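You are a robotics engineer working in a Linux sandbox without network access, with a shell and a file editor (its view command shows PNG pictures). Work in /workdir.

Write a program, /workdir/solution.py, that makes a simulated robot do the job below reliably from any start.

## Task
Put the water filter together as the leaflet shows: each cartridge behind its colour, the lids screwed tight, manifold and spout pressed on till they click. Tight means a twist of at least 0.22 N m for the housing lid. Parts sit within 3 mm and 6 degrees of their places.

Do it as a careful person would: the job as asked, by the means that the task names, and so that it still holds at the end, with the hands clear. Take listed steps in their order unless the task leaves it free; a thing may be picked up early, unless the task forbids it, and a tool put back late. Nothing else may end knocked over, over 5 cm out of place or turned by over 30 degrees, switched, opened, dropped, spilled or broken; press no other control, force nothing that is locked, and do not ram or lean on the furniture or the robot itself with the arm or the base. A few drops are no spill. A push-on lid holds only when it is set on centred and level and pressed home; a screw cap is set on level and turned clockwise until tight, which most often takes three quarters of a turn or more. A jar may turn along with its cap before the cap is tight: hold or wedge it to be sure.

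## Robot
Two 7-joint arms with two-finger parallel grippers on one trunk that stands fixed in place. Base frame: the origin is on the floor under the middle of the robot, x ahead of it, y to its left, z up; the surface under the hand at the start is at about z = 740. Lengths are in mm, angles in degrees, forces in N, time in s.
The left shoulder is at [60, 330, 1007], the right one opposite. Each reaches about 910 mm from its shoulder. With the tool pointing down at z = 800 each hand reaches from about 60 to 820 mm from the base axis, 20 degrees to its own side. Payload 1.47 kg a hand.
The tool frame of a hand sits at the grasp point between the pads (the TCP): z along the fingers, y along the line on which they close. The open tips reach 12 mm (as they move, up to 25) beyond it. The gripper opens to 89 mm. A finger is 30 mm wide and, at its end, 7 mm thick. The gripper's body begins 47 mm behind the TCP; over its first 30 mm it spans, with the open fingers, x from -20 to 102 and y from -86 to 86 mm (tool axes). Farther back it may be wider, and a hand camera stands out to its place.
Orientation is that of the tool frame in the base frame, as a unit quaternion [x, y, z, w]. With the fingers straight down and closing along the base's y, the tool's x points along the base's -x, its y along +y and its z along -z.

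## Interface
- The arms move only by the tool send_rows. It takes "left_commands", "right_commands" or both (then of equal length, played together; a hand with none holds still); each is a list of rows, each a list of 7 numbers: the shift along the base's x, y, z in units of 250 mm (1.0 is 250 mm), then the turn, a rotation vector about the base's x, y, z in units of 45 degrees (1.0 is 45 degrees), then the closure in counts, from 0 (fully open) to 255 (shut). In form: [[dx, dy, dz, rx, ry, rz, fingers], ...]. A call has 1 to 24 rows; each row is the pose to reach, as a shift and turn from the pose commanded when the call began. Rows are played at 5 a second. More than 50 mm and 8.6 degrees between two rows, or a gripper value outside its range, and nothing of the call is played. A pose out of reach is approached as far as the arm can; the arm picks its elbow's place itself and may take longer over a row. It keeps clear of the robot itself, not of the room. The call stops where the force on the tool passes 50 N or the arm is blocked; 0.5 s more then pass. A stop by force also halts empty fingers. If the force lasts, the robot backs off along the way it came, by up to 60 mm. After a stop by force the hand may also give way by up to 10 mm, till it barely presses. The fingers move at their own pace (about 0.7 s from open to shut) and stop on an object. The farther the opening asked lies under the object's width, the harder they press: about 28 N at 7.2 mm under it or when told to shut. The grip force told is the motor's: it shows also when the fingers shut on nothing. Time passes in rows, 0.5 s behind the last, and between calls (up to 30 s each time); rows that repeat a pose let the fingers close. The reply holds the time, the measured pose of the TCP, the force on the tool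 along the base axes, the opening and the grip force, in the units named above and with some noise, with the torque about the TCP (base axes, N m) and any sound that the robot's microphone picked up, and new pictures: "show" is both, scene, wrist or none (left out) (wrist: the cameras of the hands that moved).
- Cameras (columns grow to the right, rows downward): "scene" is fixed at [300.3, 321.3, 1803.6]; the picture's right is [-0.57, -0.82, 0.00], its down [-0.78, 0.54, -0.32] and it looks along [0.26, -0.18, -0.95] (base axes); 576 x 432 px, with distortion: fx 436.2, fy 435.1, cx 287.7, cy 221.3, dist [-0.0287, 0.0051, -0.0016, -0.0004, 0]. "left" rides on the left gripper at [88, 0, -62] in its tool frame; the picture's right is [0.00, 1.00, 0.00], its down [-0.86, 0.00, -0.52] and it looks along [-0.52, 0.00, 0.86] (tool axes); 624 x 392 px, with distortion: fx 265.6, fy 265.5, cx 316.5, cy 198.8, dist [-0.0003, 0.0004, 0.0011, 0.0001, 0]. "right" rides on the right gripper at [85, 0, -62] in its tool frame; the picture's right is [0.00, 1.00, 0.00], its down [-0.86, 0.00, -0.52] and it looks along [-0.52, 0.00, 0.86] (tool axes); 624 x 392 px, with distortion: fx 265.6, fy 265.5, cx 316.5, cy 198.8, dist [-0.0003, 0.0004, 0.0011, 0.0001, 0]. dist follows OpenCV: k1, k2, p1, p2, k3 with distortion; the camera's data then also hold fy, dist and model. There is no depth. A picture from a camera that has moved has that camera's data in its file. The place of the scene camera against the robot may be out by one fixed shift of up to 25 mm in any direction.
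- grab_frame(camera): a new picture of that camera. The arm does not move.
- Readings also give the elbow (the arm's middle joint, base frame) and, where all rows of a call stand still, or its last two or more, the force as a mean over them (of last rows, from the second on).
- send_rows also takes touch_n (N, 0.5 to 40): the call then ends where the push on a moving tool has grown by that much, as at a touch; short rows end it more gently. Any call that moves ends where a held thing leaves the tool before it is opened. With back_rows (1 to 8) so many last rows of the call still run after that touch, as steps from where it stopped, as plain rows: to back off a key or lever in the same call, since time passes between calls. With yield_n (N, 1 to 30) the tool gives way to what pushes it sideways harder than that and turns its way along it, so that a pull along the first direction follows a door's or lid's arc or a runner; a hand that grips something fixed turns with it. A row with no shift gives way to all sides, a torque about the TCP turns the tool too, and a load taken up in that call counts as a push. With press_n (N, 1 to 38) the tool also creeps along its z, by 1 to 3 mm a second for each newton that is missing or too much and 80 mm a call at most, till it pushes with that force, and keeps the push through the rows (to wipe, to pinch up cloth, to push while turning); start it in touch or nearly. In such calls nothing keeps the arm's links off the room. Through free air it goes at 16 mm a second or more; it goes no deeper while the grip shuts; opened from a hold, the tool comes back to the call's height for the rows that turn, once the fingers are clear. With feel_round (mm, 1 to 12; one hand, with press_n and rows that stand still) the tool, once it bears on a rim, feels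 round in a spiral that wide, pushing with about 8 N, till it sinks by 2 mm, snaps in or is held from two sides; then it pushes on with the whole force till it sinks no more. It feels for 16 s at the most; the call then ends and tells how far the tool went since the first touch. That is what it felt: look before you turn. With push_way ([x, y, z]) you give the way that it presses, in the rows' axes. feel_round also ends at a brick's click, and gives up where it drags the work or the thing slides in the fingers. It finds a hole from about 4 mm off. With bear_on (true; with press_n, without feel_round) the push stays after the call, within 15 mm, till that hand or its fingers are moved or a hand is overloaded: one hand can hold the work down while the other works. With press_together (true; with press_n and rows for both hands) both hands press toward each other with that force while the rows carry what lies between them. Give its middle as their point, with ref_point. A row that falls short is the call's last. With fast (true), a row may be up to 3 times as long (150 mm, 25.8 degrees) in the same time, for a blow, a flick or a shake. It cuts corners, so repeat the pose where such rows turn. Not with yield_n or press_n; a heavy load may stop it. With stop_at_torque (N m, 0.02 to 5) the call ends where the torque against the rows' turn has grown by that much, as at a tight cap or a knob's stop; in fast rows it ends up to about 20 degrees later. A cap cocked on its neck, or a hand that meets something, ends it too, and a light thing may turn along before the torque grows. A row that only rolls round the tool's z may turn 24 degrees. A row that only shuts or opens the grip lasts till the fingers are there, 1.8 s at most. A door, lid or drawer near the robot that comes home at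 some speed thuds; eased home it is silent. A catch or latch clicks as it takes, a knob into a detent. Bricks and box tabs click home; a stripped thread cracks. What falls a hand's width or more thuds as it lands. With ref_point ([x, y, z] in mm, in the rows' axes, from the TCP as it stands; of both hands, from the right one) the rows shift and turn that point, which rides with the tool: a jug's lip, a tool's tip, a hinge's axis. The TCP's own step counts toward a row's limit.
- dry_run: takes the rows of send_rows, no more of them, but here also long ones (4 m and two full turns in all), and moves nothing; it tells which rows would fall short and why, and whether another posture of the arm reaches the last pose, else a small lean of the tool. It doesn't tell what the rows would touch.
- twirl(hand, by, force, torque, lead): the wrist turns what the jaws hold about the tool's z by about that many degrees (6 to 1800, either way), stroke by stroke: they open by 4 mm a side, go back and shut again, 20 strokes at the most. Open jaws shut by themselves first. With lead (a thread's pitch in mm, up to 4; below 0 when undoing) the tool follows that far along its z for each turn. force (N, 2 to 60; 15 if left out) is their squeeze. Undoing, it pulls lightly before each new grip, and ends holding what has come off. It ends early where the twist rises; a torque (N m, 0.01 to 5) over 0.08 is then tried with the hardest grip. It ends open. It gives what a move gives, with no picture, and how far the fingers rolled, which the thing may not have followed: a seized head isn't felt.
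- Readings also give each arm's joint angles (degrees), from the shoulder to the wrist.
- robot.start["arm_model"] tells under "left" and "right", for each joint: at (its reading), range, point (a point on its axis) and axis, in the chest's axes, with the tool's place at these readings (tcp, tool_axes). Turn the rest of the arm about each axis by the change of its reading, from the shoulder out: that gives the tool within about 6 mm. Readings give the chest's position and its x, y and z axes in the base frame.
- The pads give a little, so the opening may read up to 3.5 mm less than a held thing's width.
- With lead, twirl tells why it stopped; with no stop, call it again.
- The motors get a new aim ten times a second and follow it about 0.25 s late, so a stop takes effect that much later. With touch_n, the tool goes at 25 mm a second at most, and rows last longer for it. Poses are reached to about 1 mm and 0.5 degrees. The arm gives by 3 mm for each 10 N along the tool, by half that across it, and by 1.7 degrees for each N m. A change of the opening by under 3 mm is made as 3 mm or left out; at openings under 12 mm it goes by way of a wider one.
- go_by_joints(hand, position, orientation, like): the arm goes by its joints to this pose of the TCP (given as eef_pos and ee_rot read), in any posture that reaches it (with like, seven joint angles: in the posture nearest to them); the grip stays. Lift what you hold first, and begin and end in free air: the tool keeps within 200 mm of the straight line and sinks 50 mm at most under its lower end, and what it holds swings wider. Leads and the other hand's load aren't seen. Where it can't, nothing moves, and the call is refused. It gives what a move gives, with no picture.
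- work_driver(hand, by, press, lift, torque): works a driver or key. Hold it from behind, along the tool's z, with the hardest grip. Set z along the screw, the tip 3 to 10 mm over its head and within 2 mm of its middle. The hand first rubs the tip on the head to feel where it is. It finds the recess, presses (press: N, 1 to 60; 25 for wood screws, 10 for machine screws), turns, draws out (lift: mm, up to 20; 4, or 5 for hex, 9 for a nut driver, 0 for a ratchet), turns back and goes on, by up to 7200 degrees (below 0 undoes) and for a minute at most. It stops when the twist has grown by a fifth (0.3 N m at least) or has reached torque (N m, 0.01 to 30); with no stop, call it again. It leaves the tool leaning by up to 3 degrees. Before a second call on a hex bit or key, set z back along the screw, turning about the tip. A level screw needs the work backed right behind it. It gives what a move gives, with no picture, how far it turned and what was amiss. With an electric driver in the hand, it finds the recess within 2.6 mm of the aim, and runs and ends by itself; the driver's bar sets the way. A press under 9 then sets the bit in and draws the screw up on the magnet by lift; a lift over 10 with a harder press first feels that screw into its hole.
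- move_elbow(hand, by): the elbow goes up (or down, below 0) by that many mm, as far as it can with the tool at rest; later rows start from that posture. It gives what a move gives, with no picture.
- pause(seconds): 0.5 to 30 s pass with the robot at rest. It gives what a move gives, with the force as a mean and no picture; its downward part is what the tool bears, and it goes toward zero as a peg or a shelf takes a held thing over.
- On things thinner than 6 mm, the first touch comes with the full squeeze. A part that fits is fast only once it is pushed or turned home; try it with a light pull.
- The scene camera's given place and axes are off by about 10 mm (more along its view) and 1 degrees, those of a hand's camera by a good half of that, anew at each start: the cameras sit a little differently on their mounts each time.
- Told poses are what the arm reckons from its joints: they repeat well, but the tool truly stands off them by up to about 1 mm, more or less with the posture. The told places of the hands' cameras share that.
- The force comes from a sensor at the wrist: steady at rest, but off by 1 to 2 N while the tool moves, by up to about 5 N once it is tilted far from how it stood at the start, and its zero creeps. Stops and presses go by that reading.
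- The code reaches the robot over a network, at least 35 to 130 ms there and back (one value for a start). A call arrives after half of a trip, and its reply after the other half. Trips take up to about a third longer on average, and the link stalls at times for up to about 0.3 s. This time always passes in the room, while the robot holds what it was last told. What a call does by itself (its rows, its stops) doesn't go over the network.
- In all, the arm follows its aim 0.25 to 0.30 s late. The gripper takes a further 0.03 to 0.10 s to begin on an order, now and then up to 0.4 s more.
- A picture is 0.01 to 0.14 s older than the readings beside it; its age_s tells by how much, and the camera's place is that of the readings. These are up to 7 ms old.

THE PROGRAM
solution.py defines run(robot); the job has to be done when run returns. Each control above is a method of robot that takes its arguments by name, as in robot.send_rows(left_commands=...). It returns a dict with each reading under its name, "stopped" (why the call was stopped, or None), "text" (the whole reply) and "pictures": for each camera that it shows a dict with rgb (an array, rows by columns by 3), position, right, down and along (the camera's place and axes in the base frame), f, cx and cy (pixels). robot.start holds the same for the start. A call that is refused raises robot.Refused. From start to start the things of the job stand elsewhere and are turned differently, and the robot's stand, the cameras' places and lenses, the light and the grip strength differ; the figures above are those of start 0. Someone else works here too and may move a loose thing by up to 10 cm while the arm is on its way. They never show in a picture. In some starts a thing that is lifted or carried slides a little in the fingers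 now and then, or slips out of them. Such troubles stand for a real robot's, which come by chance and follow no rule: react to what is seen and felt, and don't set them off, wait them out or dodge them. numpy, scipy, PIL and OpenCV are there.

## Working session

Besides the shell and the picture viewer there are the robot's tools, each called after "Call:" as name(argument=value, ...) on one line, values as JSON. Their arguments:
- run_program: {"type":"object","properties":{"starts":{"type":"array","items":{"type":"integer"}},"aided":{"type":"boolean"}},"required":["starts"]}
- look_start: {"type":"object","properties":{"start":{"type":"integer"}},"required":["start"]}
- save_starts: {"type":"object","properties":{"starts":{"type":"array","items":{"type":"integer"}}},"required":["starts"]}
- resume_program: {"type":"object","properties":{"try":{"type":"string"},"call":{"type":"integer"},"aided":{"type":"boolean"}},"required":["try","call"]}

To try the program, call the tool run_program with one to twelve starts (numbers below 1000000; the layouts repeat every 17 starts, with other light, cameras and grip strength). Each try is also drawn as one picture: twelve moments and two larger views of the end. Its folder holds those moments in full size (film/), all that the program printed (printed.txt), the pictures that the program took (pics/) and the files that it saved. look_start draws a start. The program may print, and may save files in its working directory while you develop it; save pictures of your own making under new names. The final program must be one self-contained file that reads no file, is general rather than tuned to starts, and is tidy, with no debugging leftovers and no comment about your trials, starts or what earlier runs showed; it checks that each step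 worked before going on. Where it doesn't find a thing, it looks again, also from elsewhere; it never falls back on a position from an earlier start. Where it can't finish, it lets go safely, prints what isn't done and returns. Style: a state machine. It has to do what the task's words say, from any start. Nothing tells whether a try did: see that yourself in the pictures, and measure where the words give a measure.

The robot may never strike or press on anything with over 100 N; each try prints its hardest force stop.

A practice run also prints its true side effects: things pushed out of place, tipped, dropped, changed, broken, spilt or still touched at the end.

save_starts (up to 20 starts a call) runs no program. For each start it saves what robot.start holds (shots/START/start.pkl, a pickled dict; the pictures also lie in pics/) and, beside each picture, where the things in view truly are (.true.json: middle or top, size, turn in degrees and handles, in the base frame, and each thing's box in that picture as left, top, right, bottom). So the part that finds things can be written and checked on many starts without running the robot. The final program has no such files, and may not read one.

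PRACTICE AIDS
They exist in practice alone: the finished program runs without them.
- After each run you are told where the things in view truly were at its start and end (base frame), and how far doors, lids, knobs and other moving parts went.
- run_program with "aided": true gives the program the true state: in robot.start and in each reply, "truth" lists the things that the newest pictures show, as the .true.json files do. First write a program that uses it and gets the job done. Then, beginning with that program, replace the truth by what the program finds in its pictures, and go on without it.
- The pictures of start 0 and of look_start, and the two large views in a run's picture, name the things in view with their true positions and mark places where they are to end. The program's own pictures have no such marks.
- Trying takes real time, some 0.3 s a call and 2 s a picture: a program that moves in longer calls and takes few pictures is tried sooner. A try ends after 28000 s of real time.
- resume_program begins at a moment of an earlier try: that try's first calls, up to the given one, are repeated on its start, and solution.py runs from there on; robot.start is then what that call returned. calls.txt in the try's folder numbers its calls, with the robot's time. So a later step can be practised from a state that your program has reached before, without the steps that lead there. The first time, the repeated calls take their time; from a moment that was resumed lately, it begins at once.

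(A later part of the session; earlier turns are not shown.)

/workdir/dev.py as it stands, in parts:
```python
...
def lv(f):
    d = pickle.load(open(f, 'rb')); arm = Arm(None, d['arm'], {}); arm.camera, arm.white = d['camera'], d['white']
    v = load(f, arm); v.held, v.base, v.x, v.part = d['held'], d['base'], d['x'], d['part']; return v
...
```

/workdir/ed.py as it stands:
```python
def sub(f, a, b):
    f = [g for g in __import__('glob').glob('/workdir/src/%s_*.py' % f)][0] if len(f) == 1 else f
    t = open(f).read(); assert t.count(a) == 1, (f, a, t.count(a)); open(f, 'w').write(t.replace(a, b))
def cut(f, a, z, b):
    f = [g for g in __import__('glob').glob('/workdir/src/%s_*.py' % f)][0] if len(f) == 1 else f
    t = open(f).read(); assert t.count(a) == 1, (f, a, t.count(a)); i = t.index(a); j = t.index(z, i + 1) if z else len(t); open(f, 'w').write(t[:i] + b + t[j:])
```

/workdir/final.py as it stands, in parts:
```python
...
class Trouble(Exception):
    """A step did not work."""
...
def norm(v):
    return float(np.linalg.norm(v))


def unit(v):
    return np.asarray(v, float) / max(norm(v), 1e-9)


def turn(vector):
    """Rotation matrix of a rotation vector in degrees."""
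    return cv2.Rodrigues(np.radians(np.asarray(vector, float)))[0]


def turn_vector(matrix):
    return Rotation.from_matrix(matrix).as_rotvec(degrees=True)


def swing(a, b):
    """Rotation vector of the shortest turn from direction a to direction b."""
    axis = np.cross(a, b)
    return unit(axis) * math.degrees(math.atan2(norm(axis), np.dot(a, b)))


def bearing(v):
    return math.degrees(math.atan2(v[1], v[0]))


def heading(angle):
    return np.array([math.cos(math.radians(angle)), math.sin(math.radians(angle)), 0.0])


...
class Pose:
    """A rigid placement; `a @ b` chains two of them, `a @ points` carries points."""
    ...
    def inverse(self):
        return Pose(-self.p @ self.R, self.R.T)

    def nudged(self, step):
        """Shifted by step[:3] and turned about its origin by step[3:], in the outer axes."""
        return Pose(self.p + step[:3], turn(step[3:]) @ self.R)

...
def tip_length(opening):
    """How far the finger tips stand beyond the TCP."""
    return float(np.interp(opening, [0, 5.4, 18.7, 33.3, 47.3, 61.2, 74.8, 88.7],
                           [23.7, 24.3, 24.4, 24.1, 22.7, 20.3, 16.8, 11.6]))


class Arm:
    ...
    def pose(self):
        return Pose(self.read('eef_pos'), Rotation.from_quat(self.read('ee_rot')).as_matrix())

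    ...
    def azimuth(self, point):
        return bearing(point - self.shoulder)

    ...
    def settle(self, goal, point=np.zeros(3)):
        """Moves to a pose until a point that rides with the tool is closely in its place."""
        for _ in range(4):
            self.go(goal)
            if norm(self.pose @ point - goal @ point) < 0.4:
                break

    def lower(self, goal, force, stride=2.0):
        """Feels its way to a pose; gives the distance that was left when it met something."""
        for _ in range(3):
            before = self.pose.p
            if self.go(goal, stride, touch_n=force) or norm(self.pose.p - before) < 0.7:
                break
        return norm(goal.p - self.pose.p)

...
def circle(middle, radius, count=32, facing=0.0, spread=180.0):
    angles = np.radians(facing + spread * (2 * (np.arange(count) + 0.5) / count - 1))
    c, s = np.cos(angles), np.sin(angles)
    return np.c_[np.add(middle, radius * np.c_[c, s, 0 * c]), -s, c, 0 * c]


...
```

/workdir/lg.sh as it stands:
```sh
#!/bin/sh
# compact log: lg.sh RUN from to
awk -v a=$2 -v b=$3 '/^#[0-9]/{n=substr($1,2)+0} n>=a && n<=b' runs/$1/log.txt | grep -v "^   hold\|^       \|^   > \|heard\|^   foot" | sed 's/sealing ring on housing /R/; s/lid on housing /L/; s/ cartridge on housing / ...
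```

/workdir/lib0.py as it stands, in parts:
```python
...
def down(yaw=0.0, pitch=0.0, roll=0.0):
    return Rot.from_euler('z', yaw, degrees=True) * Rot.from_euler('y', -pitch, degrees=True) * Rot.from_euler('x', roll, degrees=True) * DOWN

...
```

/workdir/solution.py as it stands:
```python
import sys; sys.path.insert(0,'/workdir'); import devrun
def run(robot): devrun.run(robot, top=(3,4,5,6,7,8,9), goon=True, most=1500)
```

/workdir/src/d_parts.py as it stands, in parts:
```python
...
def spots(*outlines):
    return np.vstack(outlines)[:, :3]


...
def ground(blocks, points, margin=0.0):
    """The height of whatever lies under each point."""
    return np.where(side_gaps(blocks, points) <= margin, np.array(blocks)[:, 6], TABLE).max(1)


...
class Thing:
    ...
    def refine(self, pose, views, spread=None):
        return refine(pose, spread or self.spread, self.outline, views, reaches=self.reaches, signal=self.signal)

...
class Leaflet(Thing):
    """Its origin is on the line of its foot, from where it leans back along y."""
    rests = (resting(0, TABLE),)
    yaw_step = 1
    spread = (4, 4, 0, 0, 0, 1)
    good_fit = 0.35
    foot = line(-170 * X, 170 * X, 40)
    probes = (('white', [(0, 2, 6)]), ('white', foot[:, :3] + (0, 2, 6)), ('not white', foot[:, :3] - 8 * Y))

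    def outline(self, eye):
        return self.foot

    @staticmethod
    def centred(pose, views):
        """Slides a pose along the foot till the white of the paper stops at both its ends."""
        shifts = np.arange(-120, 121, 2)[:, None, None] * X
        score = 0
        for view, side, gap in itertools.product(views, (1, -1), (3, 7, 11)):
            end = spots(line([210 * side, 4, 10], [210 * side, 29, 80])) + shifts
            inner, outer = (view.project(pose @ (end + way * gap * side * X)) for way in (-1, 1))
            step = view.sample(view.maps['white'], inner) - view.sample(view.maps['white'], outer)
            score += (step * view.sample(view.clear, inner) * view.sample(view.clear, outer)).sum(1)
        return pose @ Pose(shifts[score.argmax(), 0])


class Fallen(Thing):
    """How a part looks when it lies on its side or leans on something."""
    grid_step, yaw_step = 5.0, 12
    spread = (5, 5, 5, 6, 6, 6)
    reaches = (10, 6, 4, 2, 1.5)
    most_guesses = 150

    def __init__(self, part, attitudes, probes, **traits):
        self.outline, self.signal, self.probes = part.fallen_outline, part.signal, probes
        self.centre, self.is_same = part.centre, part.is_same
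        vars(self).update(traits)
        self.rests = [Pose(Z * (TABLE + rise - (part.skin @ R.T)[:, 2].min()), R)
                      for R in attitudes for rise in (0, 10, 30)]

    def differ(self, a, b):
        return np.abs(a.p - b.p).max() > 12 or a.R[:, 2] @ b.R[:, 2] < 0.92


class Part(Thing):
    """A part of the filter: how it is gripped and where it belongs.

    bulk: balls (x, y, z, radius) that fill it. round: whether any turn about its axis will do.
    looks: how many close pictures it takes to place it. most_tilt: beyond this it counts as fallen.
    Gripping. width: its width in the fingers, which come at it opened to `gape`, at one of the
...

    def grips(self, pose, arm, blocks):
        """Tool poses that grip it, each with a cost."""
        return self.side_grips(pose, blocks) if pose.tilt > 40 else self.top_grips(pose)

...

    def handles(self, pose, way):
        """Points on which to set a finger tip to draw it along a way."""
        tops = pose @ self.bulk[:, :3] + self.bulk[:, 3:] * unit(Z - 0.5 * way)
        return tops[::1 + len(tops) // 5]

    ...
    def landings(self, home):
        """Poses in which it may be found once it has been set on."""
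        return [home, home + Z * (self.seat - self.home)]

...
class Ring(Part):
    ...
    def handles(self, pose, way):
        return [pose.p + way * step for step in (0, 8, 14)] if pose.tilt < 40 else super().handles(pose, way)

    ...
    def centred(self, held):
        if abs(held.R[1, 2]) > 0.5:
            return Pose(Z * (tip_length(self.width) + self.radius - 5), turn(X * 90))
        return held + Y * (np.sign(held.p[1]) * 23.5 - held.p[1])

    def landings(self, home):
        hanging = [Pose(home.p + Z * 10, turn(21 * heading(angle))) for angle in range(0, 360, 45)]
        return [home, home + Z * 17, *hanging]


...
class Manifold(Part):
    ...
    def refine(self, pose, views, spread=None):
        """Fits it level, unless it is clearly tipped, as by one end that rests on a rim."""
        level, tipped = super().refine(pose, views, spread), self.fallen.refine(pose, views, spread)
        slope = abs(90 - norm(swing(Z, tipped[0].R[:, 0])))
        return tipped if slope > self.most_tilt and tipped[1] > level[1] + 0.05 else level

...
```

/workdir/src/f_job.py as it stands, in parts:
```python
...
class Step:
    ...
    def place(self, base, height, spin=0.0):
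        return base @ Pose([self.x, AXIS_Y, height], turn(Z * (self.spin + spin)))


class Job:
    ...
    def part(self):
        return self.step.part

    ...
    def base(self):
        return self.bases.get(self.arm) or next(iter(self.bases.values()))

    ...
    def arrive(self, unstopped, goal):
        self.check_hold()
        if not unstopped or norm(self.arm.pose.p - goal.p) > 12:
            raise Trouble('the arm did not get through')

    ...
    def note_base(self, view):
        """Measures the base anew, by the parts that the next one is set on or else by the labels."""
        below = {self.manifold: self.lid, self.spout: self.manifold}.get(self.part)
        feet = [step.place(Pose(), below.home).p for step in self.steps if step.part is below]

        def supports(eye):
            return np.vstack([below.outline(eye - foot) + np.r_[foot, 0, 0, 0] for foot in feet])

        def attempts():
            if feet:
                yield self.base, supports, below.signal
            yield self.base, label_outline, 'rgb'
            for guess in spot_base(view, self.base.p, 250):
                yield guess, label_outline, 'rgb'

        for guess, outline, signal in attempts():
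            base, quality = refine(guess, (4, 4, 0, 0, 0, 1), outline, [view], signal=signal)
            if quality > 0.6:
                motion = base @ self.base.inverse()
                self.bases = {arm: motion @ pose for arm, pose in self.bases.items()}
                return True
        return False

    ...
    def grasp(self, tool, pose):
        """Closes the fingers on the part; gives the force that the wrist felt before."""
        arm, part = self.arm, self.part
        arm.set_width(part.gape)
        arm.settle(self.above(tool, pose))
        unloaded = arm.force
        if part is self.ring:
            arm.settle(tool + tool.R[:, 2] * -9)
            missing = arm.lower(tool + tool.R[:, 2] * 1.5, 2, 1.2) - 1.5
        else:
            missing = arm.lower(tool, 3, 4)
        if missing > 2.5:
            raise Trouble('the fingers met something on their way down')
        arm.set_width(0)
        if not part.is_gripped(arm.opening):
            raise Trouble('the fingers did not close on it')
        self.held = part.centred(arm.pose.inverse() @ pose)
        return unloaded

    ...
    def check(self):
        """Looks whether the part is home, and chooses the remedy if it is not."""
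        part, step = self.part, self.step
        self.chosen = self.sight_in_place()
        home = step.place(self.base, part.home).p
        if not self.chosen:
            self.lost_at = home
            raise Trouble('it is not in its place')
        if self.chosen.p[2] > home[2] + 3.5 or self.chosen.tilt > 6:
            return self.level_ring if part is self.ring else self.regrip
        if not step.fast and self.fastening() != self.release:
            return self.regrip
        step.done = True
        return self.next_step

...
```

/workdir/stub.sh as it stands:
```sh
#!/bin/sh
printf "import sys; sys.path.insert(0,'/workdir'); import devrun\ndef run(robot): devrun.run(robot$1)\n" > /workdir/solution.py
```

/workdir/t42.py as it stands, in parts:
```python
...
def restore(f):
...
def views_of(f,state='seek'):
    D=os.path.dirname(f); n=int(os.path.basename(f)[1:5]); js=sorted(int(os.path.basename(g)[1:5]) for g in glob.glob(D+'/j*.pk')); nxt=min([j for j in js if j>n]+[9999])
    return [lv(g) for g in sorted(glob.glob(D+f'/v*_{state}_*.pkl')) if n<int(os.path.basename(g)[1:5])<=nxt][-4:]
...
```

```bash
cd /workdir; python - <<'E'
from ed import *
sub('f','''                motion = base @ self.base.inverse()
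                self.bases = {arm: motion @ pose for arm, pose in self.bases.items()}
''','''                step = np.r_[base.p - self.base.p, turn_vector(base.R @ self.base.R.T)]
                self.bases = {arm: pose.nudged(step) for arm, pose in self.bases.items()}
''')
E
for s in 137 101 102 103 104; do echo == $s; ./lg.sh 099_start$s 140 520 | grep "\[R" | grep -v "recover\|^--\|align \[R.\]$\|set_on \[R.\]$" | sed 's/err \[[^]]*\]//; s/send_rows stopped: stopped in row//; s/TROUBLE it slipped out of the fingers.*/SLIP/' | cut -c1-135 | head -34; done
```

```text
== 137
#146 251s set_on [R1] | DROPPED on [-113.8 -0.3 150.1] | SLIP
#151 258s seek [R1] | loose [([614.0, 477.0, 745.0], 0, ' tilt 0.0/0')]
#159 269s check [R1] | q 0.44 off [-2. -0.7 12.1]  tilt 21.5/48 high 350
#167 281s level_ring [R1]
#178 300s check [R1] | TROUBLE it is not in its place left [553.1 73. 962.6] 88.8
#193 325s seek [R1] | loose [([563.0, 113.0, 860.0], 50, ' tilt 50.5/51'), ([614.0, 477.0, 745.0], 0, 'err [-3.1 -
#213 357s find [R1] | left [563.3 113.2 859.8]  tilt 50.3/51
#224 385s pick [R1] | tool [560.6 98.3 898.5] lean [-1.6 -3.7 0. ] twist 30 opening 8.8 held [ 0. 0. 45.4]
#241 414s put_down [R1]
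#247 426s find [R1] | left [616.6 478.6 742.5]  tilt 0.0/0
#251 435s pick [R1] | tool [599.7 495.5 764.4] lean [ 0. -0. 0.] twist 28 opening 9.6 held [ 0.2 -23.5 22.2]
#269 461s align [R1] | #271 posture left [-34.7, 38.4, 70.9, 102.5, -38.9, 69.8, -119.6]
#281 479s check [R1] | q 0.81 off [-0.2 -0. 1.1]  tilt 1.0/0 high 13
#285 484s find [R2] | left [713.8 401.7 757.3]  tilt 19.4/20
#291 499s pick [R2] | tool [728.2 395.2 786. ] lean [ 0.2 -19.4 0. ] twist 69 opening 8.8 held [-0.5 23.5 19.9]
#315 534s set_on [R2] | DROPPED on [-20.2 0.5 151.9] | SLIP
#320 541s seek [R2] | loose [([604.0, 278.0, 748.0], 0, ' tilt 0.0/0'), ([645.0, 249.0, 779.0], 37, 'err [ 41.2 
#328 553s check [R2] | q 0.42 off [-1.5 0.7 11.9]  tilt 21.6/42 high 179
#336 565s level_ring [R2]
#348 583s check [R2] | q 0.48 off [-0.7 0.2 11.9]  tilt 21.8/38 high 178
#356 595s level_ring [R2]
#368 614s check [R2] | q 0.48 off [ 1.4 0.3 10.8]  tilt 21.4/31 high 133
#376 626s level_ring [R2]
#386 643s check [R2] | q 0.74 off [0.7 0.1 0.6]  tilt 1.2/0 high 206
#390 651s find [R3] | left [603. 278.9 748.5]  tilt 0.0/0
#394 660s pick [R3] | tool [591.1 299.7 770.4] lean [ 0. -0. 0.] twist 33 opening 9.1 held [ 0.4 -23.5 22.3]
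#416 694s set_on [R3] | DROPPED on [-111.3 12.6 149.8] | SLIP
#421 703s seek [R3] | loose [([566.0, 112.0, 861.0], 39, ' tilt 39.5/41'), ([645.0, 249.0, 779.0], 37, 'err [ 81
#429 718s find [R3] | left [566.3 111.7 860.7]  tilt 39.6/41
#438 745s pick [R3] | tool [563.9 93.4 897.2] lean [ 0. -0. 0.] twist 195 opening 8.8 held [ 0. 0. 45.4]
#456 772s put_down [R3] | #457 posture left [60.4, 48.6, -73.8, 138.7, -45.7, -44.0, -6.1]
#461 785s find [R3] | left [644.8 376.4 748.5]  tilt 0.0/0
#467 802s pick [R3] | tool [656.9 355.6 770.4] lean [ 0. -0. 0.] twist 28 opening 8.8 held [-0.1 23.5 22. ]
#498 849s check [R3] | q 0.79 off [ 0.8 -1.2 9.5]  tilt 18.5/16 high 226
== 101
#152 247s set_on [R1] | DROPPED on [-102.1 -1.6 150.5] | SLIP
#157 254s seek [R1] | loose [([443.0, 412.0, 754.0], 11, ' tilt 10.8/11'), ([626.0, 180.0, 742.0], 0, 'err [2.7
#169 270s check [R1] | q 0.69 off [-1.1 -0.3 10.3]  tilt 20.2/49 high 294
#181 286s level_ring [R1]
#191 303s check [R1] | q 0.4 off [-0.9 1.3 1.3]  tilt 0.6/51 high 40
#199 317s find [R2] | left [443.1 413. 753.6]  tilt 10.9/11
#203 325s pick [R2] | tool [456.3 394.9 778.9] lean [ 1.8 -8.3 0. ] twist 36 opening 9.2 held [-0.4 23.5 24. ]
#224 357s set_on [R2] | DROPPED on [-15.3 9.3 150.5] | SLIP
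#229 364s seek [R2] | loose [([626.0, 180.0, 742.0], 0, ' tilt 0.0/0')]
#233 370s check [R2] | TROUBLE it is not in its place left [493.7 101.1 962.3] 88.3
#247 389s seek [R2] | loose [([499.0, 211.0, 859.0], 51, ' tilt 50.7/51'), ([626.0, 180.0, 742.0], 0, 'err [2.7 0
#267 420s find [R2] | right [500.1 209.8 859.6]  tilt 50.2/51
#279 455s pick [R2] | tool [506.1 220.2 899.7] lean [ 6.6 -5.4 0. ] twist 89 opening 9.2 held [ 0. 0. 45.4]
#298 485s put_down [R2]
#305 500s find [R2] | #307 posture left [81.1, -15.9, -71.8, 103.9, -15.1, 81.4, -107.8] | left [622.4 179.9 742.5]  tilt 0.0/0
#312 519s pick [R2] | tool [639.4 163. 764.4] lean [ 0. -0. 0.] twist 61 opening 8.8 held [-0.5 23.5 22.4]
#343 562s check [R2] | TROUBLE it is not in its place left [494.1 101.2 962.5] 88.3
#357 583s seek [R2] | loose [([505.0, 132.0, 872.0], 4, ' tilt 3.6/3'), ([615.0, -281.0, 762.0], 31, 'err [ 9. 7.1
#377 614s find [R2] | left [505.2 132.3 872.4]  tilt 3.5/3
#386 645s pick [R2] | TROUBLE the fingers met something on their way down left [499. 153.3 903.1] 21.1
#401 675s find [R2] | left [504.2 132.5 871.7]  tilt 4.5/4
#409 691s pick [R2] | TROUBLE the fingers met something on their way down left [485.3 150. 901.8] 20.4
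#426 721s find [R2] | left [504. 132.8 871.8]  tilt 4.5/4
#434 738s pick [R2] | TROUBLE the fingers met something on their way down left [477.6 136.7 901.1] 20.8
#452 770s find [R2] | left [504. 133. 871.3]  tilt 2.8/2
#460 787s pick [R2] | TROUBLE the fingers did not close on it left [477.6 123.3 894.9] 0.0
#478 819s find [R2] | left [500.6 135. 870.1]  tilt 12.8/13
#486 836s pick [R2] | TROUBLE the fingers met something on their way down left [523.9 135.7 900.4] 20.8
#501 865s find [R2] | left [500.7 135.5 869.4]  tilt 11.0/11
#509 882s pick [R2] | tool [520.9 123.4 897.3] lean [ 0. -0. 0.] twist 84 opening 9.2 held [-0.2 23.5 26. ]
== 102
#156 253s set_on [R1] | DROPPED on [-100.9 18.6 149.4] | SLIP
#161 261s seek [R1] | loose [([598.0, 251.0, 859.0], 52, ' tilt 51.6/52'), ([535.0, 516.0, 753.0], 8, 'err [-0. -0.
#181 291s find [R1] | left [598. 250.7 859. ]  tilt 51.5/52
#192 320s pick [R1] | tool [586.7 260.5 897.5] lean [ 0. -0. 0.] twist 55 opening 8.5 held [ 0. 0. 45.4]
#208 348s put_down [R1]
#212 359s find [R1] | #213 posture left [-119.1, 7.3, 122.9, 104.2, -6.4, 79.9, -114.9] | left [535. 516.3 752.9]  tilt 8.8/9
#218 375s pick [R1] | tool [555.2 516.1 778.1] lean [-0.1 -8.8 0. ] twist 69 opening 8.5 held [-1.2 23.5 20.6]
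#243 411s check [R1] | q 0.91 off [ 0.9 -0.7 10.7]  tilt 21.4/21 high 197
#247 417s level_ring [R1]
#257 432s check [R1] | q 0.92 off [-0.5 0.5 0.5]  tilt 0.4/0 high 234
#261 437s find [R2] | left [693. 403. 748.5]  tilt 0.0/0
#265 446s pick [R2] | tool [676. 420.1 770.4] lean [ 0. -0. 0.] twist 37 opening 8.8 held [ -0.2 -23.5 22.3]
#290 482s set_on [R2] | DROPPED on [-13.6 -4.3 149.8] | SLIP
#295 489s seek [R2] | loose [([600.0, 359.0, 753.0], 9, ' tilt 9.1/9')]
#307 504s check [R2] | q 0.62 off [-1.2 -0.7 9. ]  tilt 20.6/51 high 290
#319 521s level_ring [R2]
#330 540s check [R2] | q 0.4 off [-1.3 -1.2 9.3]  tilt 21.2/52 high 291
#338 554s level_ring [R2]
#345 568s check [R2] | q 0.49 off [ 0.3 -0.5 0.5]  tilt 0.1/52 high 306
#357 587s find [R3] | left [600.2 359. 752.8]  tilt 8.2/9
#361 595s pick [R3] | tool [624.1 355.7 772.5] lean [ 8.2 -0.3 0. ] twist 267 opening 8.8 held [ 0.3 -23.5 20.5]
#387 639s set_on [R3] | DROPPED on [ 64.5 14.6 152.2] | SLIP
#392 646s seek [R3] | loose [([578.0, 168.0, 860.0], 51, ' tilt 50.9/52')]
#412 677s find [R3] | right [578. 167.4 859.6]  tilt 51.0/52
#424 714s pick [R3] | tool [587.1 174.7 899.7] lean [ 5.9 -6.2 0. ] twist 88 opening 7.9 held [ 0. 0. 45.4]
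#443 747s put_down [R3]
#448 761s find [R3] | right [ 729.6 -245.4 748.5]  tilt 0.0/0
#453 772s pick [R3] | tool [ 708.8 -257.4 770.4] lean [ 0. -0. 0.] twist 66 opening 9.2 held [-0.1 23.5 22.6]
#482 814s check [R3] | TROUBLE it is not in its place right [566.2 60.4 961.7] 88.7
#496 833s seek [R3] | #510 posture left [93.6, -31.4, -73.7, 102.7, -30.0, 87.3, -96.0] | loose [([585.0, 86.0, 872.0], 32, ' tilt 32.2
#519 874s find [R3] | left [584.7 86.1 871.6]  tilt 32.0/33
== 103
#155 253s set_on [R1] | DROPPED on [-105.8 12.8 149.5] | SLIP
#160 261s seek [R1] | loose [([617.0, 479.0, 742.0], 0, ' tilt 0.0/0')]
#164 266s check [R1] | q 0.9 off [0.2 1.1 0.6]  tilt 0.1/0 high 262
#168 272s find [R2] | left [617.2 479.2 742.5]  tilt 0.0/0
#172 281s pick [R2] | tool [600.3 496. 764.4] lean [ 0. -0. 0.] twist 28 opening 9.6 held [ 0.8 -23.5 22.8]
#194 316s set_on [R2] | DROPPED on [-14.3 12.3 149. ] | SLIP
#199 323s seek [R2] | loose [([580.0, 18.0, 860.0], 33, ' tilt 33.5/35'), ([714.0, 402.0, 758.0], 20, 'err [0.4 0
#219 354s find [R2] | #222 posture right [79.7, -15.0, -70.9, 104.0, -14.4, 81.1, -108.6] | right [580.3 17.7 860.2]  tilt 33.7/35
#231 386s pick [R2] | TROUBLE the fingers did not close on it right [584.1 40.2 895.4] 0.0
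#248 416s find [R2] | right [576.5 18.1 848.8]  tilt 20.0/21
#256 431s pick [R2]
#256 431s drag [R2] | TROUBLE there is no way to grip it right [ 580.2 18.1 1047.8] 88.8
#261 456s find [R2] | TROUBLE it is not where it was seen left [ 576.5 17.4 1031. ] 88.8
#277 495s find [R2] | left [714.6 402.1 758.2]  tilt 19.5/20
#281 503s pick [R2] | tool [729.2 395.6 786.1] lean [ 0.3 -19.5 0. ] twist 69 opening 8.8 held [ 0.3 23.5 22.2]
#312 547s check [R2] | q 0.51 off [ 0.3 -0.6 13.1]  tilt 21.1/21 high 174
#316 553s level_ring [R2]
#326 572s check [R2] | q 0.49 off [0.4 0.5 1. ]  tilt 0.3/0 high 154
#331 583s find [R3] | left [576.4 21. 838.5]  tilt 0.3/0
#331 583s sweep [R3] | TROUBLE it is nowhere to be seen right [ 600.3 -280.3 1070.4] 88.8
#354 643s find [R3] | right [576.4 21. 838.5]  tilt 0.3/0
#354 643s sweep [R3] | TROUBLE it is nowhere to be seen right [ 575.2 -280.6 1071. ] 88.8
#378 704s find [R3] | right [576.4 21. 838.5]  tilt 0.3/0
#378 704s sweep [R3] | TROUBLE it is nowhere to be seen right [ 549.9 -280. 1069.7] 88.8
#402 765s find [R3] | right [576.4 21. 838.5]  tilt 0.3/0
#402 765s sweep [R3] | TROUBLE it is nowhere to be seen right [ 600.2 -280.7 1070. ] 88.8
#426 826s find [R3] | right [576.4 21. 838.5]  tilt 0.3/0
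#426 826s sweep [R3] | TROUBLE it is nowhere to be seen right [ 574.4 -280. 1069.6] 88.8
#452 889s find [R3] | right [576.4 21. 838.5]  tilt 0.3/0
#452 889s sweep [R3] | TROUBLE it is nowhere to be seen right [ 550.2 -280.4 1069.8] 88.8
#474 941s finish [R3] | GAVE UP R3
== 104
#157 248s set_on [R1] | DROPPED on [-107.1 16.7 149.8] | SLIP
#162 256s seek [R1] | loose [([517.0, 160.0, 860.0], 42, ' tilt 41.5/43'), ([634.0, 213.0, 753.0], 23, 'err [ 3.
#182 285s find [R1] | left [517.2 159.6 859.7]  tilt 41.9/43
#191 310s pick [R1] | tool [499.4 159. 897.3] lean [ 0. -0. 0.] twist 118 opening 9.1 held [ 0. 0. 45.4]
#207 335s put_down [R1]
#211 346s find [R1] | left [598.1 327.5 748.5]  tilt 0.0/0
#217 363s pick [R1] | tool [586.1 348.5 770.4] lean [ 0. -0. 0.] twist 28 opening 8.4 held [ 0.1 -23.5 22.6]
#247 403s check [R1] | q 0.49 off [ 0.1 -0.8 0.8]  tilt 0.2/0 high 202
#251 408s find [R2] | left [660.5 495.4 753. ]  tilt 22.3/23
#255 418s pick [R2] | tool [651.2 479.8 783.1] lean [-9.5 5.9 0. ] twist 135 opening 9.1 held [ -0.1 -23.5 26.4]
#276 448s set_on [R2] | DROPPED on [-116.2 1.3 150. ] | SLIP
#281 456s seek [R2] | loose [([504.0, 173.0, 858.0], 52, ' tilt 51.7/53'), ([631.0, 213.0, 753.0], 23, 'err [ 1.
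#289 471s find [R2] | left [504.3 172.9 858.3]  tilt 51.7/53
#298 497s pick [R2] | tool [509.4 160.3 898.5] lean [-1.3 -3.8 0. ] twist 48 opening 6.8 held [ 0. 0. 45.4]
#316 527s put_down [R2]
#321 540s find [R2] | #322 posture left [-154.5, -37.4, 126.4, 60.0, -150.7, -94.7, 40.6] | left [630.5 212.5 753. ]  tilt 22.7/24
#327 557s pick [R2] | TROUBLE it is not where it was seen left [607.7 209.8 807.9] 88.9
#332 567s find [R2] | left [591.9 315. 748.5]  tilt 0.0/180
#336 576s pick [R2] | tool [579.9 335.8 770.4] lean [ 0. -0. 0.] twist 29 opening 8.7 held [ -0.1 -23.5 22.6]
#366 617s check [R2] | q 0.54 off [ 0.5 -0.6 0.6]  tilt 0.8/180 high 353
#370 622s find [R3] | TROUBLE it is not where it was seen left [631.1 212.1 935.8] 88.5
#383 656s find [R3] | left [603.8 135.2 742.5]  tilt 0.0/0
#387 664s pick [R3] | tool [624.6 123.2 764.4] lean [ 0. -0. 0.] twist 80 opening 8.4 held [ 0. 23.5 22.5]
#414 701s set_on [R3] | DROPPED on [ 75.1 7. 173.2] | SLIP
#419 708s seek [R3] | #433 posture right [83.4, -17.6, -72.9, 103.7, -16.9, 81.9, -106.3] | loose []
#442 748s find [R3] | right [603.8 135.2 742.5]  tilt 0.0/0
#442 748s sweep [R3]
#467 813s find [R3] | TROUBLE it is not where it was seen left [560.5 38.5 937.8] 88.9
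#481 861s find [R3] | left [603.8 135.2 742.5]  tilt 0.0/0
#481 861s sweep [R3]
#502 914s find [R3] | TROUBLE it is not where it was seen left [543.5 37.7 934.4] 88.9
#516 959s find [R3] | left [603.8 135.2 742.5]  tilt 0.0/0
#516 959s sweep [R3]
```

```bash
cd /workdir; python - <<'E'
from ed import *
cut('d','''    def grips(self, pose, arm, blocks):
        """One finger on each''','''    def handles(self, pose, way):
        return [pose.p + way''','''    @staticmethod
    def is_steep(pose):
        """Whether it leans so that only its top can be pinched, as when it is hooked over a cartridge."""
        return (28 if pose.p[2] > TABLE + NECK_TOP else 38) < pose.tilt < 142

    def grips(self, pose, arm, blocks):
        """One finger inside the ring and one outside, since a grip round it only squashes it."""
        normal, half = pose.R[:, 2], self.gape / 2
        inward = heading(arm.azimuth(pose.p) + 180)
        ups = [normal] + [unit(Z + inward * slope) for slope in (0.07, 0.15, 0.3, 0.45, 0.65, 0.9, 1.2)]
        ups += [unit(normal + Z), Z] if pose.tilt > 5 else []
        sole = list(itertools.product(np.linspace(-15, 15, 7), np.linspace(-half - 7, half + 7, 9), [0]))
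        wall = pose @ spots(circle([0, 0, 0], self.radius, 120))
        for spin, up, aside in itertools.product(self.spins, ups, (0, 5, -5, 10, -10)):
            along = pose.R @ heading(spin + 90)
            across = unit(np.cross(up, along))
            twisted = abs(90 - norm(swing(across, normal)))
            pinch = self.is_steep(pose) and abs(along[2]) < 0.25
            if twisted > 22 and not pinch:
                continue
            R = np.c_[np.cross(up, across), across, -up]
            tips = Pose(pose @ (24 * heading(spin)) + aside * R[:, 0] - 4.5 * up, R)
            points = tips @ sole
            tips += up * max(0, np.max(ground(blocks, points, 2) - points[:, 2]) / up[2])
            x, y, _ = np.abs(tips.inverse() @ wall).T
            cover = np.clip(2.2 + (wall - tips.p) @ up, 0, 4.4) / 4.4
            gripped = cover * ((x < 15) & (y < half)) / 23
            trodden = cover[(x < 18.5) & (y > half - 3.2) & (y < half + 10.5)].sum()
            if gripped.sum() > 0.08 and trodden < 0.2:
                off_middle = abs(np.average((wall - pose.p) @ along, weights=gripped))
                askew = norm(swing(up, Z)) if pinch else twisted + norm(swing(up, normal))
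                for half_turn in (0, 180):
                    yield (tips @ Pose(Z * -tip_length(self.gape), turn(Z * half_turn)),
                           40 * (1 - gripped.sum()) + askew + 0.3 * off_middle)

''')
sub('d','''        if abs(held.R[1, 2]) > 0.5:
''','''        """A pinched ring may come to hang straight down."""
        if abs(held.R[1, 2]) > 0.45:
''')
sub('d','''        return [home, home + Z * 17, *hanging]''','''        hooked = [Pose(home.p + Z * 21.5 + 0.4 * (tilt - 28) * heading(angle - 90), turn(tilt * heading(angle)))
                  for angle in range(0, 360, 20) for tilt in (35, 43, 51)]
        return [home, home + Z * 17, *hanging, *hooked]''')
sub('f','''            arm.settle(tool + tool.R[:, 2] * -9)
            missing = arm.lower(tool + tool.R[:, 2] * 1.5, 2, 1.2) - 1.5''','''            beyond = 5 if part.is_steep(pose) else 1.5
            arm.settle(tool + tool.R[:, 2] * -9)
            missing = arm.lower(tool + tool.R[:, 2] * beyond, 2, 1.2) - beyond''')
sub('f','''        if self.chosen.p[2] > home[2] + 3.5 or''','''        if part is self.ring and part.is_steep(self.chosen):
            self.loose[part].insert(0, self.chosen)
            return self.find
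        if self.chosen.p[2] > home[2] + 3.5 or''')
sub('f','''            raise Trouble('the arm did not get through')''','''            self.step.setbacks += 4 if self.held else 0
            raise Trouble('the arm did not get through')''')
E
cat > t44.py <<'E'
# in-place fit on saved ring checks
from t42 import *
def one(f):
    try: job=restore(f)
    except Exception: return None
    if job.part is not job.ring: return None
    vs=views_of(f,'check')
    D=os.path.dirname(f); n=int(os.path.basename(f)[1:5])
    vs=[lv(g) for g in sorted(glob.glob(D+'/v*_check_*.pkl')) if n<int(os.path.basename(g)[1:5])<=n+5][:2]
    if len(vs)<2: return None
    job.arm=job.left if vs[0].arm.name=='left' else job.right; part=job.part
    job.bases={a:Pose(b.p,turn(Z*bearing(b.R[:,0]))) for a,b in job.bases.items()}
    job.note_base(vs[-1]); home=job.step.place(job.base,part.home)
    fits=[refine(g,(2,2,2,2,2,0),part.seated_outline,vs,signal=part.signal) for g in part.landings(home)]
    a=max(fits[:10],key=lambda r:r[1]); b=max(fits[10:],key=lambda r:r[1])
    T=[t for v in vs for t in v.truth or [] if 'ring' in t['name'] and norm(t['centre']-home.p)<40]
    if not T: return None
    t=max(T,key=lambda t:t['centre'][2])
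    return f[5:-9],round(a[1],2),round(a[0].tilt),round(b[1],2),round(b[0].tilt),min(t['tilt'],180-t['tilt']),t['centre'][2]
if __name__=='__main__':
    fs=sorted(f for p in sys.argv[1:] for f in glob.glob(f'runs/{p}*/j*_check.pk'))
    with Pool(2) as p: R=[r for r in p.map(one,fs,4) if r]
    N=[r for r in R if r[5]<28]; print(len(N),'plain; hooked fit quality',np.percentile([r[3] for r in N],[50,90,99,100]),'plain',np.percentile([r[1] for r in N],[0,1,10,50]))
    for r in R:
        if r[5]>=28 or r[3]>r[1]-0.05: print(*r)
E
time python t44.py 05 06 07 08 09
```

```text
153 plain; hooked fit quality [0.22   0.318  0.3948 0.56  ] plain [0.26   0.4104 0.54   0.75  ]
099_start101/j0169 0.21 1 0.94 48 49 858.0
099_start101/j0191 0.26 21 0.75 50 51 859.0
099_start101/j0233 0.36 22 0.78 42 41 860.0
099_start101/j0343 0.26 21 0.56 44 3 871.0
099_start101/j0539 0.26 21 0.38 42 32 867.0
099_start102/j0307 0.22 1 0.91 51 51 858.0
099_start102/j0330 0.25 21 0.7 52 52 859.0
099_start102/j0345 0.22 0 0.85 51 52 859.0
099_start102/j0482 0.21 22 0.61 51 33 871.0
099_start137/j0159 0.38 21 0.52 45 48 859.0
099_start137/j0178 0.32 20 0.7 50 51 859.0
099_start137/j0328 0.29 21 0.94 39 42 859.0
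099_start137/j0348 0.31 22 0.96 36 38 858.0
099_start137/j0368 0.35 21 0.76 32 31 857.0
real	1m36.819s
user	3m6.180s
sys	0m1.863s
```

```bash
cd /workdir; ./stub.sh ", top=(3,4,5), skip=(6,7,8,9,10), goon=True, most=750"
```

```text
(no output)
```

Call:
run_program(starts=[142,101,102,103,104,105], aided=true)

```text
start 142: the program ran to its end; ended at 774 s after 467 calls; force stops 0; side effects: none; picture: runs/100_start142/film.png
truly, at the start (base frame, mm): water filter base middle [452.0, 198.0, 817.0], turned -91.0 degrees; sediment cartridge middle [545.0, 510.0, 796.0], turned -90.0 degrees; sealing ring middle [472.0, 658.0, 753.0], turned 77.0 degrees; carbon cartridge middle [563.0, 410.0, 796.0], turned 134.0 degrees; sealing ring middle [340.0, 274.0, 742.0], turned 12.0 degrees; mineral cartridge middle [545.0, 593.0, 796.0], turned -90.0 degrees; sealing ring middle [487.0, 420.0, 748.0], turned 75.0 degrees; housing lid middle [437.0, -30.0, 772.0], turned -115.0 degrees; housing lid middle [410.0, -110.0, 772.0], turned -90.0 degrees; housing lid middle [410.0, -193.0, 772.0], turned -90.0 degrees; pipe manifold middle [500.0, -110.0, 767.0], turned -90.0 degrees; swivel spout middle [575.0, -106.0, 795.0], turned -180.0 degrees; filter lid tray middle [485.0, -110.0, 758.0], turned -90.0 degrees; cartridge tray middle [485.0, 510.0, 748.0], turned -90.0 degrees; water filter leaflet middle [769.0, 227.0, 873.0], turned -91.0 degrees
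truly, at the end (base frame, mm): water filter base middle [452.0, 198.0, 817.0], turned -91.0 degrees; sediment cartridge middle [463.0, 302.0, 820.0], turned -117.0 degrees; sealing ring middle [460.0, 134.0, 837.0], turned -129.0 degrees; carbon cartridge middle [461.0, 219.0, 820.0], turned 104.0 degrees; sealing ring middle [462.0, 219.0, 837.0], turned 5.0 degrees; mineral cartridge middle [459.0, 132.0, 820.0], turned -142.0 degrees; sealing ring middle [464.0, 303.0, 837.0], turned -8.0 degrees; housing lid middle [437.0, -30.0, 772.0], turned -115.0 degrees; housing lid middle [410.0, -110.0, 772.0], turned -90.0 degrees; housing lid middle [410.0, -193.0, 772.0], turned -90.0 degrees; pipe manifold middle [500.0, -110.0, 767.0], turned -90.0 degrees; swivel spout middle [575.0, -106.0, 795.0], turned -180.0 degrees; cartridge tray middle [485.0, 510.0, 748.0], turned -90.0 degrees

start 101: the program ran to its end; ended at 1178 s after 620 calls; force stops 0; side effects: none; picture: runs/100_start101/film.png
truly, at the start (base frame, mm): water filter base middle [497.0, 112.0, 817.0], turned -90.0 degrees; sediment cartridge middle [595.0, 410.0, 796.0], turned -90.0 degrees; sealing ring middle [490.0, 570.0, 751.0], turned -61.0 degrees; carbon cartridge middle [614.0, 305.0, 796.0], turned 123.0 degrees; sealing ring middle [444.0, 413.0, 754.0], turned -129.0 degrees; mineral cartridge middle [614.0, 461.0, 796.0], turned -96.0 degrees; sealing ring middle [623.0, 180.0, 742.0], turned 117.0 degrees; housing lid middle [455.0, -105.0, 772.0], turned -92.0 degrees; housing lid middle [453.0, -188.0, 772.0], turned -92.0 degrees; housing lid middle [451.0, -271.0, 772.0], turned -92.0 degrees; pipe manifold middle [543.0, -191.0, 767.0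], turned -92.0 degrees; swivel spout middle [618.0, -189.0, 795.0], turned 179.0 degrees; cartridge tray middle [535.0, 410.0, 748.0], turned -90.0 degrees; filter lid tray middle [528.0, -190.0, 758.0], turned -92.0 degrees
truly, at the end (base frame, mm): water filter base middle [497.0, 112.0, 817.0], turned -90.0 degrees; sediment cartridge middle [506.0, 216.0, 820.0], turned -120.0 degrees; sealing ring middle [506.0, 217.0, 837.0], turned -53.0 degrees; carbon cartridge middle [506.0, 132.0, 820.0], turned 104.0 degrees; sealing ring middle [507.0, 217.0, 842.0], turned -156.0 degrees; mineral cartridge middle [507.0, 46.0, 820.0], turned -134.0 degrees; sealing ring middle [507.0, 132.0, 837.0], turned -96.0 degrees; housing lid middle [455.0, -105.0, 772.0], turned -92.0 degrees; housing lid middle [453.0, -188.0, 772.0], turned -92.0 degrees; housing lid middle [451.0, -271.0, 772.0], turned -92.0 degrees; pipe manifold middle [543.0, -191.0, 767.0], turned -92.0 degrees; swivel spout middle [618.0, -189.0, 795.0], turned 179.0 degrees; cartridge tray middle [535.0, 410.0, 748.0], turned -90.0 degrees

start 102: the program ran to its end; ended at 828 s after 490 calls; force stops 0; side effects: none; picture: runs/100_start102/film.png
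truly, at the start (base frame, mm): water filter base middle [575.0, 155.0, 817.0], turned -92.0 degrees; sediment cartridge middle [714.0, 459.0, 796.0], turned 179.0 degrees; sealing ring middle [535.0, 516.0, 753.0], turned -47.0 degrees; carbon cartridge middle [695.0, 377.0, 796.0], turned -90.0 degrees; sealing ring middle [491.0, 352.0, 754.0], turned 102.0 degrees; mineral cartridge middle [698.0, 625.0, 790.0], turned -11.0 degrees; sealing ring middle [600.0, 359.0, 753.0], turned -48.0 degrees; housing lid middle [560.0, -77.0, 772.0], turned -90.0 degrees; housing lid middle [560.0, -160.0, 772.0], turned -90.0 degrees; housing lid middle [560.0, -243.0, 772.0], turned -90.0 degrees; pipe manifold middle [650.0, -160.0, 767.0], turned -90.0 degrees; swivel spout middle [725.0, -156.0, 795.0], turned -180.0 degrees; filter lid tray middle [635.0, -160.0, 758.0], turned -90.0 degrees; cartridge tray middle [635.0, 460.0, 748.0], turned -90.0 degrees
truly, at the end (base frame, mm): water filter base middle [574.0, 154.0, 817.0], turned -92.0 degrees; sediment cartridge middle [586.0, 259.0, 820.0], turned 157.0 degrees; sealing ring middle [587.0, 260.0, 837.0], turned -119.0 degrees; carbon cartridge middle [584.0, 175.0, 820.0], turned -122.0 degrees; sealing ring middle [580.0, 88.0, 837.0], turned -98.0 degrees; mineral cartridge middle [580.0, 88.0, 820.0], turned -63.0 degrees; sealing ring middle [584.0, 175.0, 837.0], turned 148.0 degrees; housing lid middle [560.0, -77.0, 772.0], turned -90.0 degrees; housing lid middle [560.0, -160.0, 772.0], turned -90.0 degrees; housing lid middle [560.0, -243.0, 772.0], turned -90.0 degrees; pipe manifold middle [650.0, -160.0, 767.0], turned -90.0 degrees; swivel spout middle [725.0, -156.0, 795.0], turned -180.0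 degrees; cartridge tray middle [635.0, 460.0, 748.0], turned -90.0 degrees

start 103: the program ran to its end; ended at 789 s after 460 calls; force stops 0; side effects: none; picture: runs/100_start103/film.png
truly, at the start (base frame, mm): water filter base middle [570.0, -1.0, 817.0], turned -82.0 degrees; sediment cartridge middle [645.0, 310.0, 796.0], turned -90.0 degrees; sealing ring middle [442.0, 142.0, 742.0], turned 10.0 degrees; carbon cartridge middle [645.0, 227.0, 796.0], turned -90.0 degrees; sealing ring middle [714.0, 402.0, 758.0], turned -147.0 degrees; mineral cartridge middle [645.0, 393.0, 796.0], turned -90.0 degrees; sealing ring middle [617.0, 479.0, 742.0], turned 15.0 degrees; housing lid middle [483.0, -229.0, 772.0], turned -88.0 degrees; housing lid middle [486.0, -312.0, 772.0], turned -88.0 degrees; housing lid middle [489.0, -395.0, 772.0], turned -88.0 degrees; pipe manifold middle [576.0, -308.0, 767.0], turned -88.0 degrees; swivel spout middle [650.0, -302.0, 795.0], turned -178.0 degrees; cartridge tray middle [585.0, 310.0, 748.0], turned -90.0 degrees; filter lid tray middle [561.0, -309.0, 758.0], turned -88.0 degrees
truly, at the end (base frame, mm): water filter base middle [570.0, -1.0, 817.0], turned -82.0 degrees; sediment cartridge middle [565.0, 105.0, 820.0], turned -108.0 degrees; sealing ring middle [564.0, 104.0, 837.0], turned 19.0 degrees; carbon cartridge middle [578.0, 20.0, 820.0], turned -109.0 degrees; sealing ring middle [577.0, 19.0, 837.0], turned 137.0 degrees; mineral cartridge middle [587.0, -64.0, 820.0], turned -131.0 degrees; sealing ring middle [588.0, -64.0, 837.0], turned 81.0 degrees; housing lid middle [483.0, -229.0, 772.0], turned -88.0 degrees; housing lid middle [486.0, -312.0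, 772.0], turned -88.0 degrees; housing lid middle [489.0, -395.0, 772.0], turned -88.0 degrees; pipe manifold middle [576.0, -308.0, 767.0], turned -88.0 degrees; swivel spout middle [650.0, -302.0, 795.0], turned -178.0 degrees; filter lid tray middle [561.0, -309.0, 758.0], turned -88.0 degrees

start 104: the program ran to its end; ended at 951 s after 501 calls; force stops 0; side effects: none; picture: runs/100_start104/film.png
truly, at the start (base frame, mm): water filter base middle [499.0, 55.0, 817.0], turned -91.0 degrees; sediment cartridge middle [595.0, 360.0, 796.0], turned -90.0 degrees; sealing ring middle [660.0, 496.0, 753.0], turned -169.0 degrees; carbon cartridge middle [605.0, 295.0, 796.0], turned 25.0 degrees; sealing ring middle [393.0, 414.0, 755.0], turned -104.0 degrees; mineral cartridge middle [595.0, 443.0, 796.0], turned -90.0 degrees; sealing ring middle [630.0, 213.0, 753.0], turned 170.0 degrees; housing lid middle [460.0, -177.0, 772.0], turned -90.0 degrees; housing lid middle [460.0, -260.0, 772.0], turned -90.0 degrees; housing lid middle [474.0, -354.0, 772.0], turned 149.0 degrees; pipe manifold middle [550.0, -260.0, 767.0], turned -90.0 degrees; swivel spout middle [625.0, -256.0, 795.0], turned -180.0 degrees; filter lid tray middle [535.0, -260.0, 758.0], turned -90.0 degrees; cartridge tray middle [535.0, 360.0, 748.0], turned -90.0 degrees
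truly, at the end (base frame, mm): water filter base middle [499.0, 55.0, 817.0], turned -91.0 degrees; sediment cartridge middle [510.0, 158.0, 820.0], turned -143.0 degrees; sealing ring middle [509.0, 74.0, 837.0], turned 45.0 degrees; carbon cartridge middle [509.0, 75.0, 820.0], turned -9.0 degrees; sealing ring middle [511.0, 159.0, 837.0], turned 69.0 degrees; mineral cartridge middle [507.0, -11.0, 820.0], turned -142.0 degrees; sealing ring middle [507.0, 156.0, 859.0], turned 87.0 degrees; housing lid middle [460.0, -177.0, 772.0], turned -90.0 degrees; housing lid middle [460.0, -260.0, 772.0], turned -90.0 degrees; housing lid middle [474.0, -354.0, 772.0], turned 149.0 degrees; pipe manifold middle [550.0, -260.0, 767.0], turned -90.0 degrees; swivel spout middle [625.0, -256.0, 795.0], turned -180.0 degrees; cartridge tray middle [535.0, 360.0, 748.0], turned -90.0 degrees

start 105: the program ran to its end; ended at 942 s after 553 calls; force stops 0; side effects: none; picture: runs/100_start105/film.png
truly, at the start (base frame, mm): water filter base middle [572.0, 160.0, 817.0], turned -94.0 degrees; sediment cartridge middle [632.0, 481.0, 796.0], turned -70.0 degrees; sealing ring middle [636.0, 635.0, 742.0], turned 162.0 degrees; carbon cartridge middle [628.0, 365.0, 796.0], turned 31.0 degrees; sealing ring middle [763.0, 517.0, 742.0], turned -45.0 degrees; mineral cartridge middle [645.0, 543.0, 796.0], turned -90.0 degrees; sealing ring middle [501.0, 584.0, 758.0], turned -178.0 degrees; housing lid middle [489.0, -89.0, 772.0], turned 84.0 degrees; housing lid middle [507.0, -166.0, 772.0], turned -89.0 degrees; housing lid middle [509.0, -249.0, 772.0], turned -89.0 degrees; pipe manifold middle [597.0, -164.0, 767.0], turned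 -89.0 degrees; swivel spout middle [672.0, -159.0, 795.0], turned -179.0 degrees; filter lid tray middle [582.0, -164.0, 758.0], turned -89.0 degrees; cartridge tray middle [585.0, 460.0, 748.0], turned -90.0 degrees
truly, at the end (base frame, mm): water filter base middle [571.0, 159.0, 817.0], turned -94.0 degrees; sediment cartridge middle [588.0, 265.0, 820.0], turned -96.0 degrees; sealing ring middle [583.0, 178.0, 837.0], turned -30.0 degrees; carbon cartridge middle [582.0, 179.0, 820.0], turned 7.0 degrees; sealing ring middle [575.0, 94.0, 837.0], turned 57.0 degrees; mineral cartridge middle [576.0, 93.0, 820.0], turned -153.0 degrees; sealing ring middle [588.0, 264.0, 837.0], turned 48.0 degrees; housing lid middle [489.0, -89.0, 772.0], turned 84.0 degrees; housing lid middle [507.0, -166.0, 772.0], turned -89.0 degrees; housing lid middle [509.0, -249.0, 772.0], turned -89.0 degrees; pipe manifold middle [597.0, -164.0, 767.0], turned -89.0 degrees; swivel spout middle [672.0, -159.0, 795.0], turned -179.0 degrees; cartridge tray middle [585.0, 460.0, 748.0], turned -90.0 degrees
```

```bash
cd /workdir; for s in 101 104; do echo == $s; ./lg.sh 100_start$s 330 560 | grep "\[R" | grep -v "recover\|^--\|align \[R.\]$\|set_on \[R.\]$" | sed 's/send_rows stopped: stopped in row//; s/TROUBLE it slipped out of the fingers.*/SLIP/' | cut -c1-200 | head -22; done; grep -h -A3 "pick \[seal" runs/100_*/log.txt | grep -c "45.4"; grep -h TROUBLE runs/100_*/log.txt | cut -c1-45 | sed 's/ left.*//; s/ right.*//' | sort | uniq -c
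```

```text
== 101
#340 569s put_down [R2] | #346 posture left [-100.2, 52.8, 70.9, 155.8, -15.2, -17.8, -151.1]
#346 584s find [R2] | TROUBLE it is not where it was seen left [596.1 349.1 967. ] 88.8
#361 624s find [R2] | left [542.8 319.2 748.5] err [-0.2 0.2 0.5] tilt 0.0/0
#365 632s pick [R2] | tool [566.6 318.9 770.4] lean [ 0. -0. 0.] twist 91 opening 8.8 held [-0.2 23.5 22.4]
#392 671s check [R2] | q 0.92 off [ 1.1 -0.1 0.9] err [-0.4 0.6 1.4] tilt 0.2/0 high 5
#396 676s find [R3] | left [443.3 412.8 753.6] err [-0.7 -0.2 -0.4] tilt 11.1/11
#400 686s pick [R3] | tool [456.5 395. 778.9] lean [ 1.8 -8.3 0. ] twist 36 opening 9.2 held [-0. 23.5 24.4]
#424 721s set_on [R3] | DROPPED on [-106.2 -3.7 150. ] | SLIP
#429 730s seek [R3] | loose [([503.0, 217.0, 860.0], 30, 'err [-0.3 0.5 0.6] tilt 30.2/31')]
#437 745s find [R3] | left [502.7 217.8 859.4] err [-0.3 0.8 0.4] tilt 30.5/31
#446 772s pick [R3] | TROUBLE the fingers did not close on it left [522.7 224.7 895. ] 0.0
#464 802s find [R3] | TROUBLE it is not where it was seen left [ 502.6 218. 1045.5] 88.8
#474 824s find [R3] | left [502.7 217.8 859.4] err [-4.3 0.8 17.4] tilt 30.5/0
#474 824s sweep [R3] | TROUBLE it is nowhere to be seen right [ 599.7 -280.1 1070. ] 88.8
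#500 890s find [R3] | right [502.7 217.8 859.4] err [-4.3 0.8 17.4] tilt 30.5/0
#500 890s sweep [R3] | TROUBLE it is nowhere to be seen right [ 574.8 -280.6 1069.8] 88.8
#524 946s find [R3] | right [502.7 217.8 859.4] err [-4.3 0.8 17.4] tilt 30.5/0
#524 946s sweep [R3]
#537 971s find [R3] | TROUBLE it is not where it was seen left [525.9 94.2 945. ] 88.8
#550 1007s find [R3] | left [502.7 217.8 859.4] err [-4.3 0.8 17.4] tilt 30.5/0
#550 1007s sweep [R3] | TROUBLE it is nowhere to be seen right [ 600.1 -280.6 1070.4] 88.8
== 104
#340 554s check [R2] | q 0.51 off [-0.1 0.9 10.2] err [-1.5 -1.6 0.7] tilt 21.3/21 high 185
#344 559s level_ring [R2]
#353 574s check [R2] | q 0.52 off [ 0.1 -0.9 0.4] err [-1.3 -1.3 0.9] tilt 0.6/0 high 13
#357 579s find [R3] | left [507.7 72.7 837.9] err [-1.3 -1.3 0.9] tilt 0.6/0
#357 579s sweep [R3] | #371 posture right [81.1, -15.7, -71.6, 103.8, -15.2, 81.5, -107.7] | TROUBLE it is nowhere to be seen right [ 600.3 -279.7 1070.7] 88.9
#382 645s find [R3] | right [507.7 72.7 837.9] err [-1.3 -1.3 0.9] tilt 0.6/0
#382 645s sweep [R3] | TROUBLE it is nowhere to be seen right [ 575.1 -280.2 1070.1] 88.9
#406 706s find [R3] | right [507.7 72.7 837.9] err [-1.3 -1.3 0.9] tilt 0.6/0
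#406 706s sweep [R3] | TROUBLE it is nowhere to be seen right [ 549.5 -279.8 1070.2] 88.9
#430 766s find [R3] | right [507.7 72.7 837.9] err [-1.3 -1.3 0.9] tilt 0.6/0
#430 766s sweep [R3] | TROUBLE it is nowhere to be seen right [ 599.8 -280.1 1069.7] 88.9
#454 831s find [R3] | right [507.7 72.7 837.9] err [-1.3 -1.3 0.9] tilt 0.6/0
#454 831s sweep [R3] | TROUBLE it is nowhere to be seen right [ 574.8 -279.5 1069.9] 88.9
#478 892s find [R3] | right [507.7 72.7 837.9] err [-1.3 -1.3 0.9] tilt 0.6/0
#478 892s sweep [R3] | TROUBLE it is nowhere to be seen right [ 550. -280.7 1070.5] 88.9
#500 942s finish [R3] | GAVE UP R3
#501 951s finish [R3]
23
      7    TROUBLE it is not where it was seen
     11    TROUBLE it is nowhere to be seen
     18    TROUBLE it slipped out of the fingers
      1    TROUBLE the fingers did not close on it le
      3    TROUBLE the fingers met something on their
```

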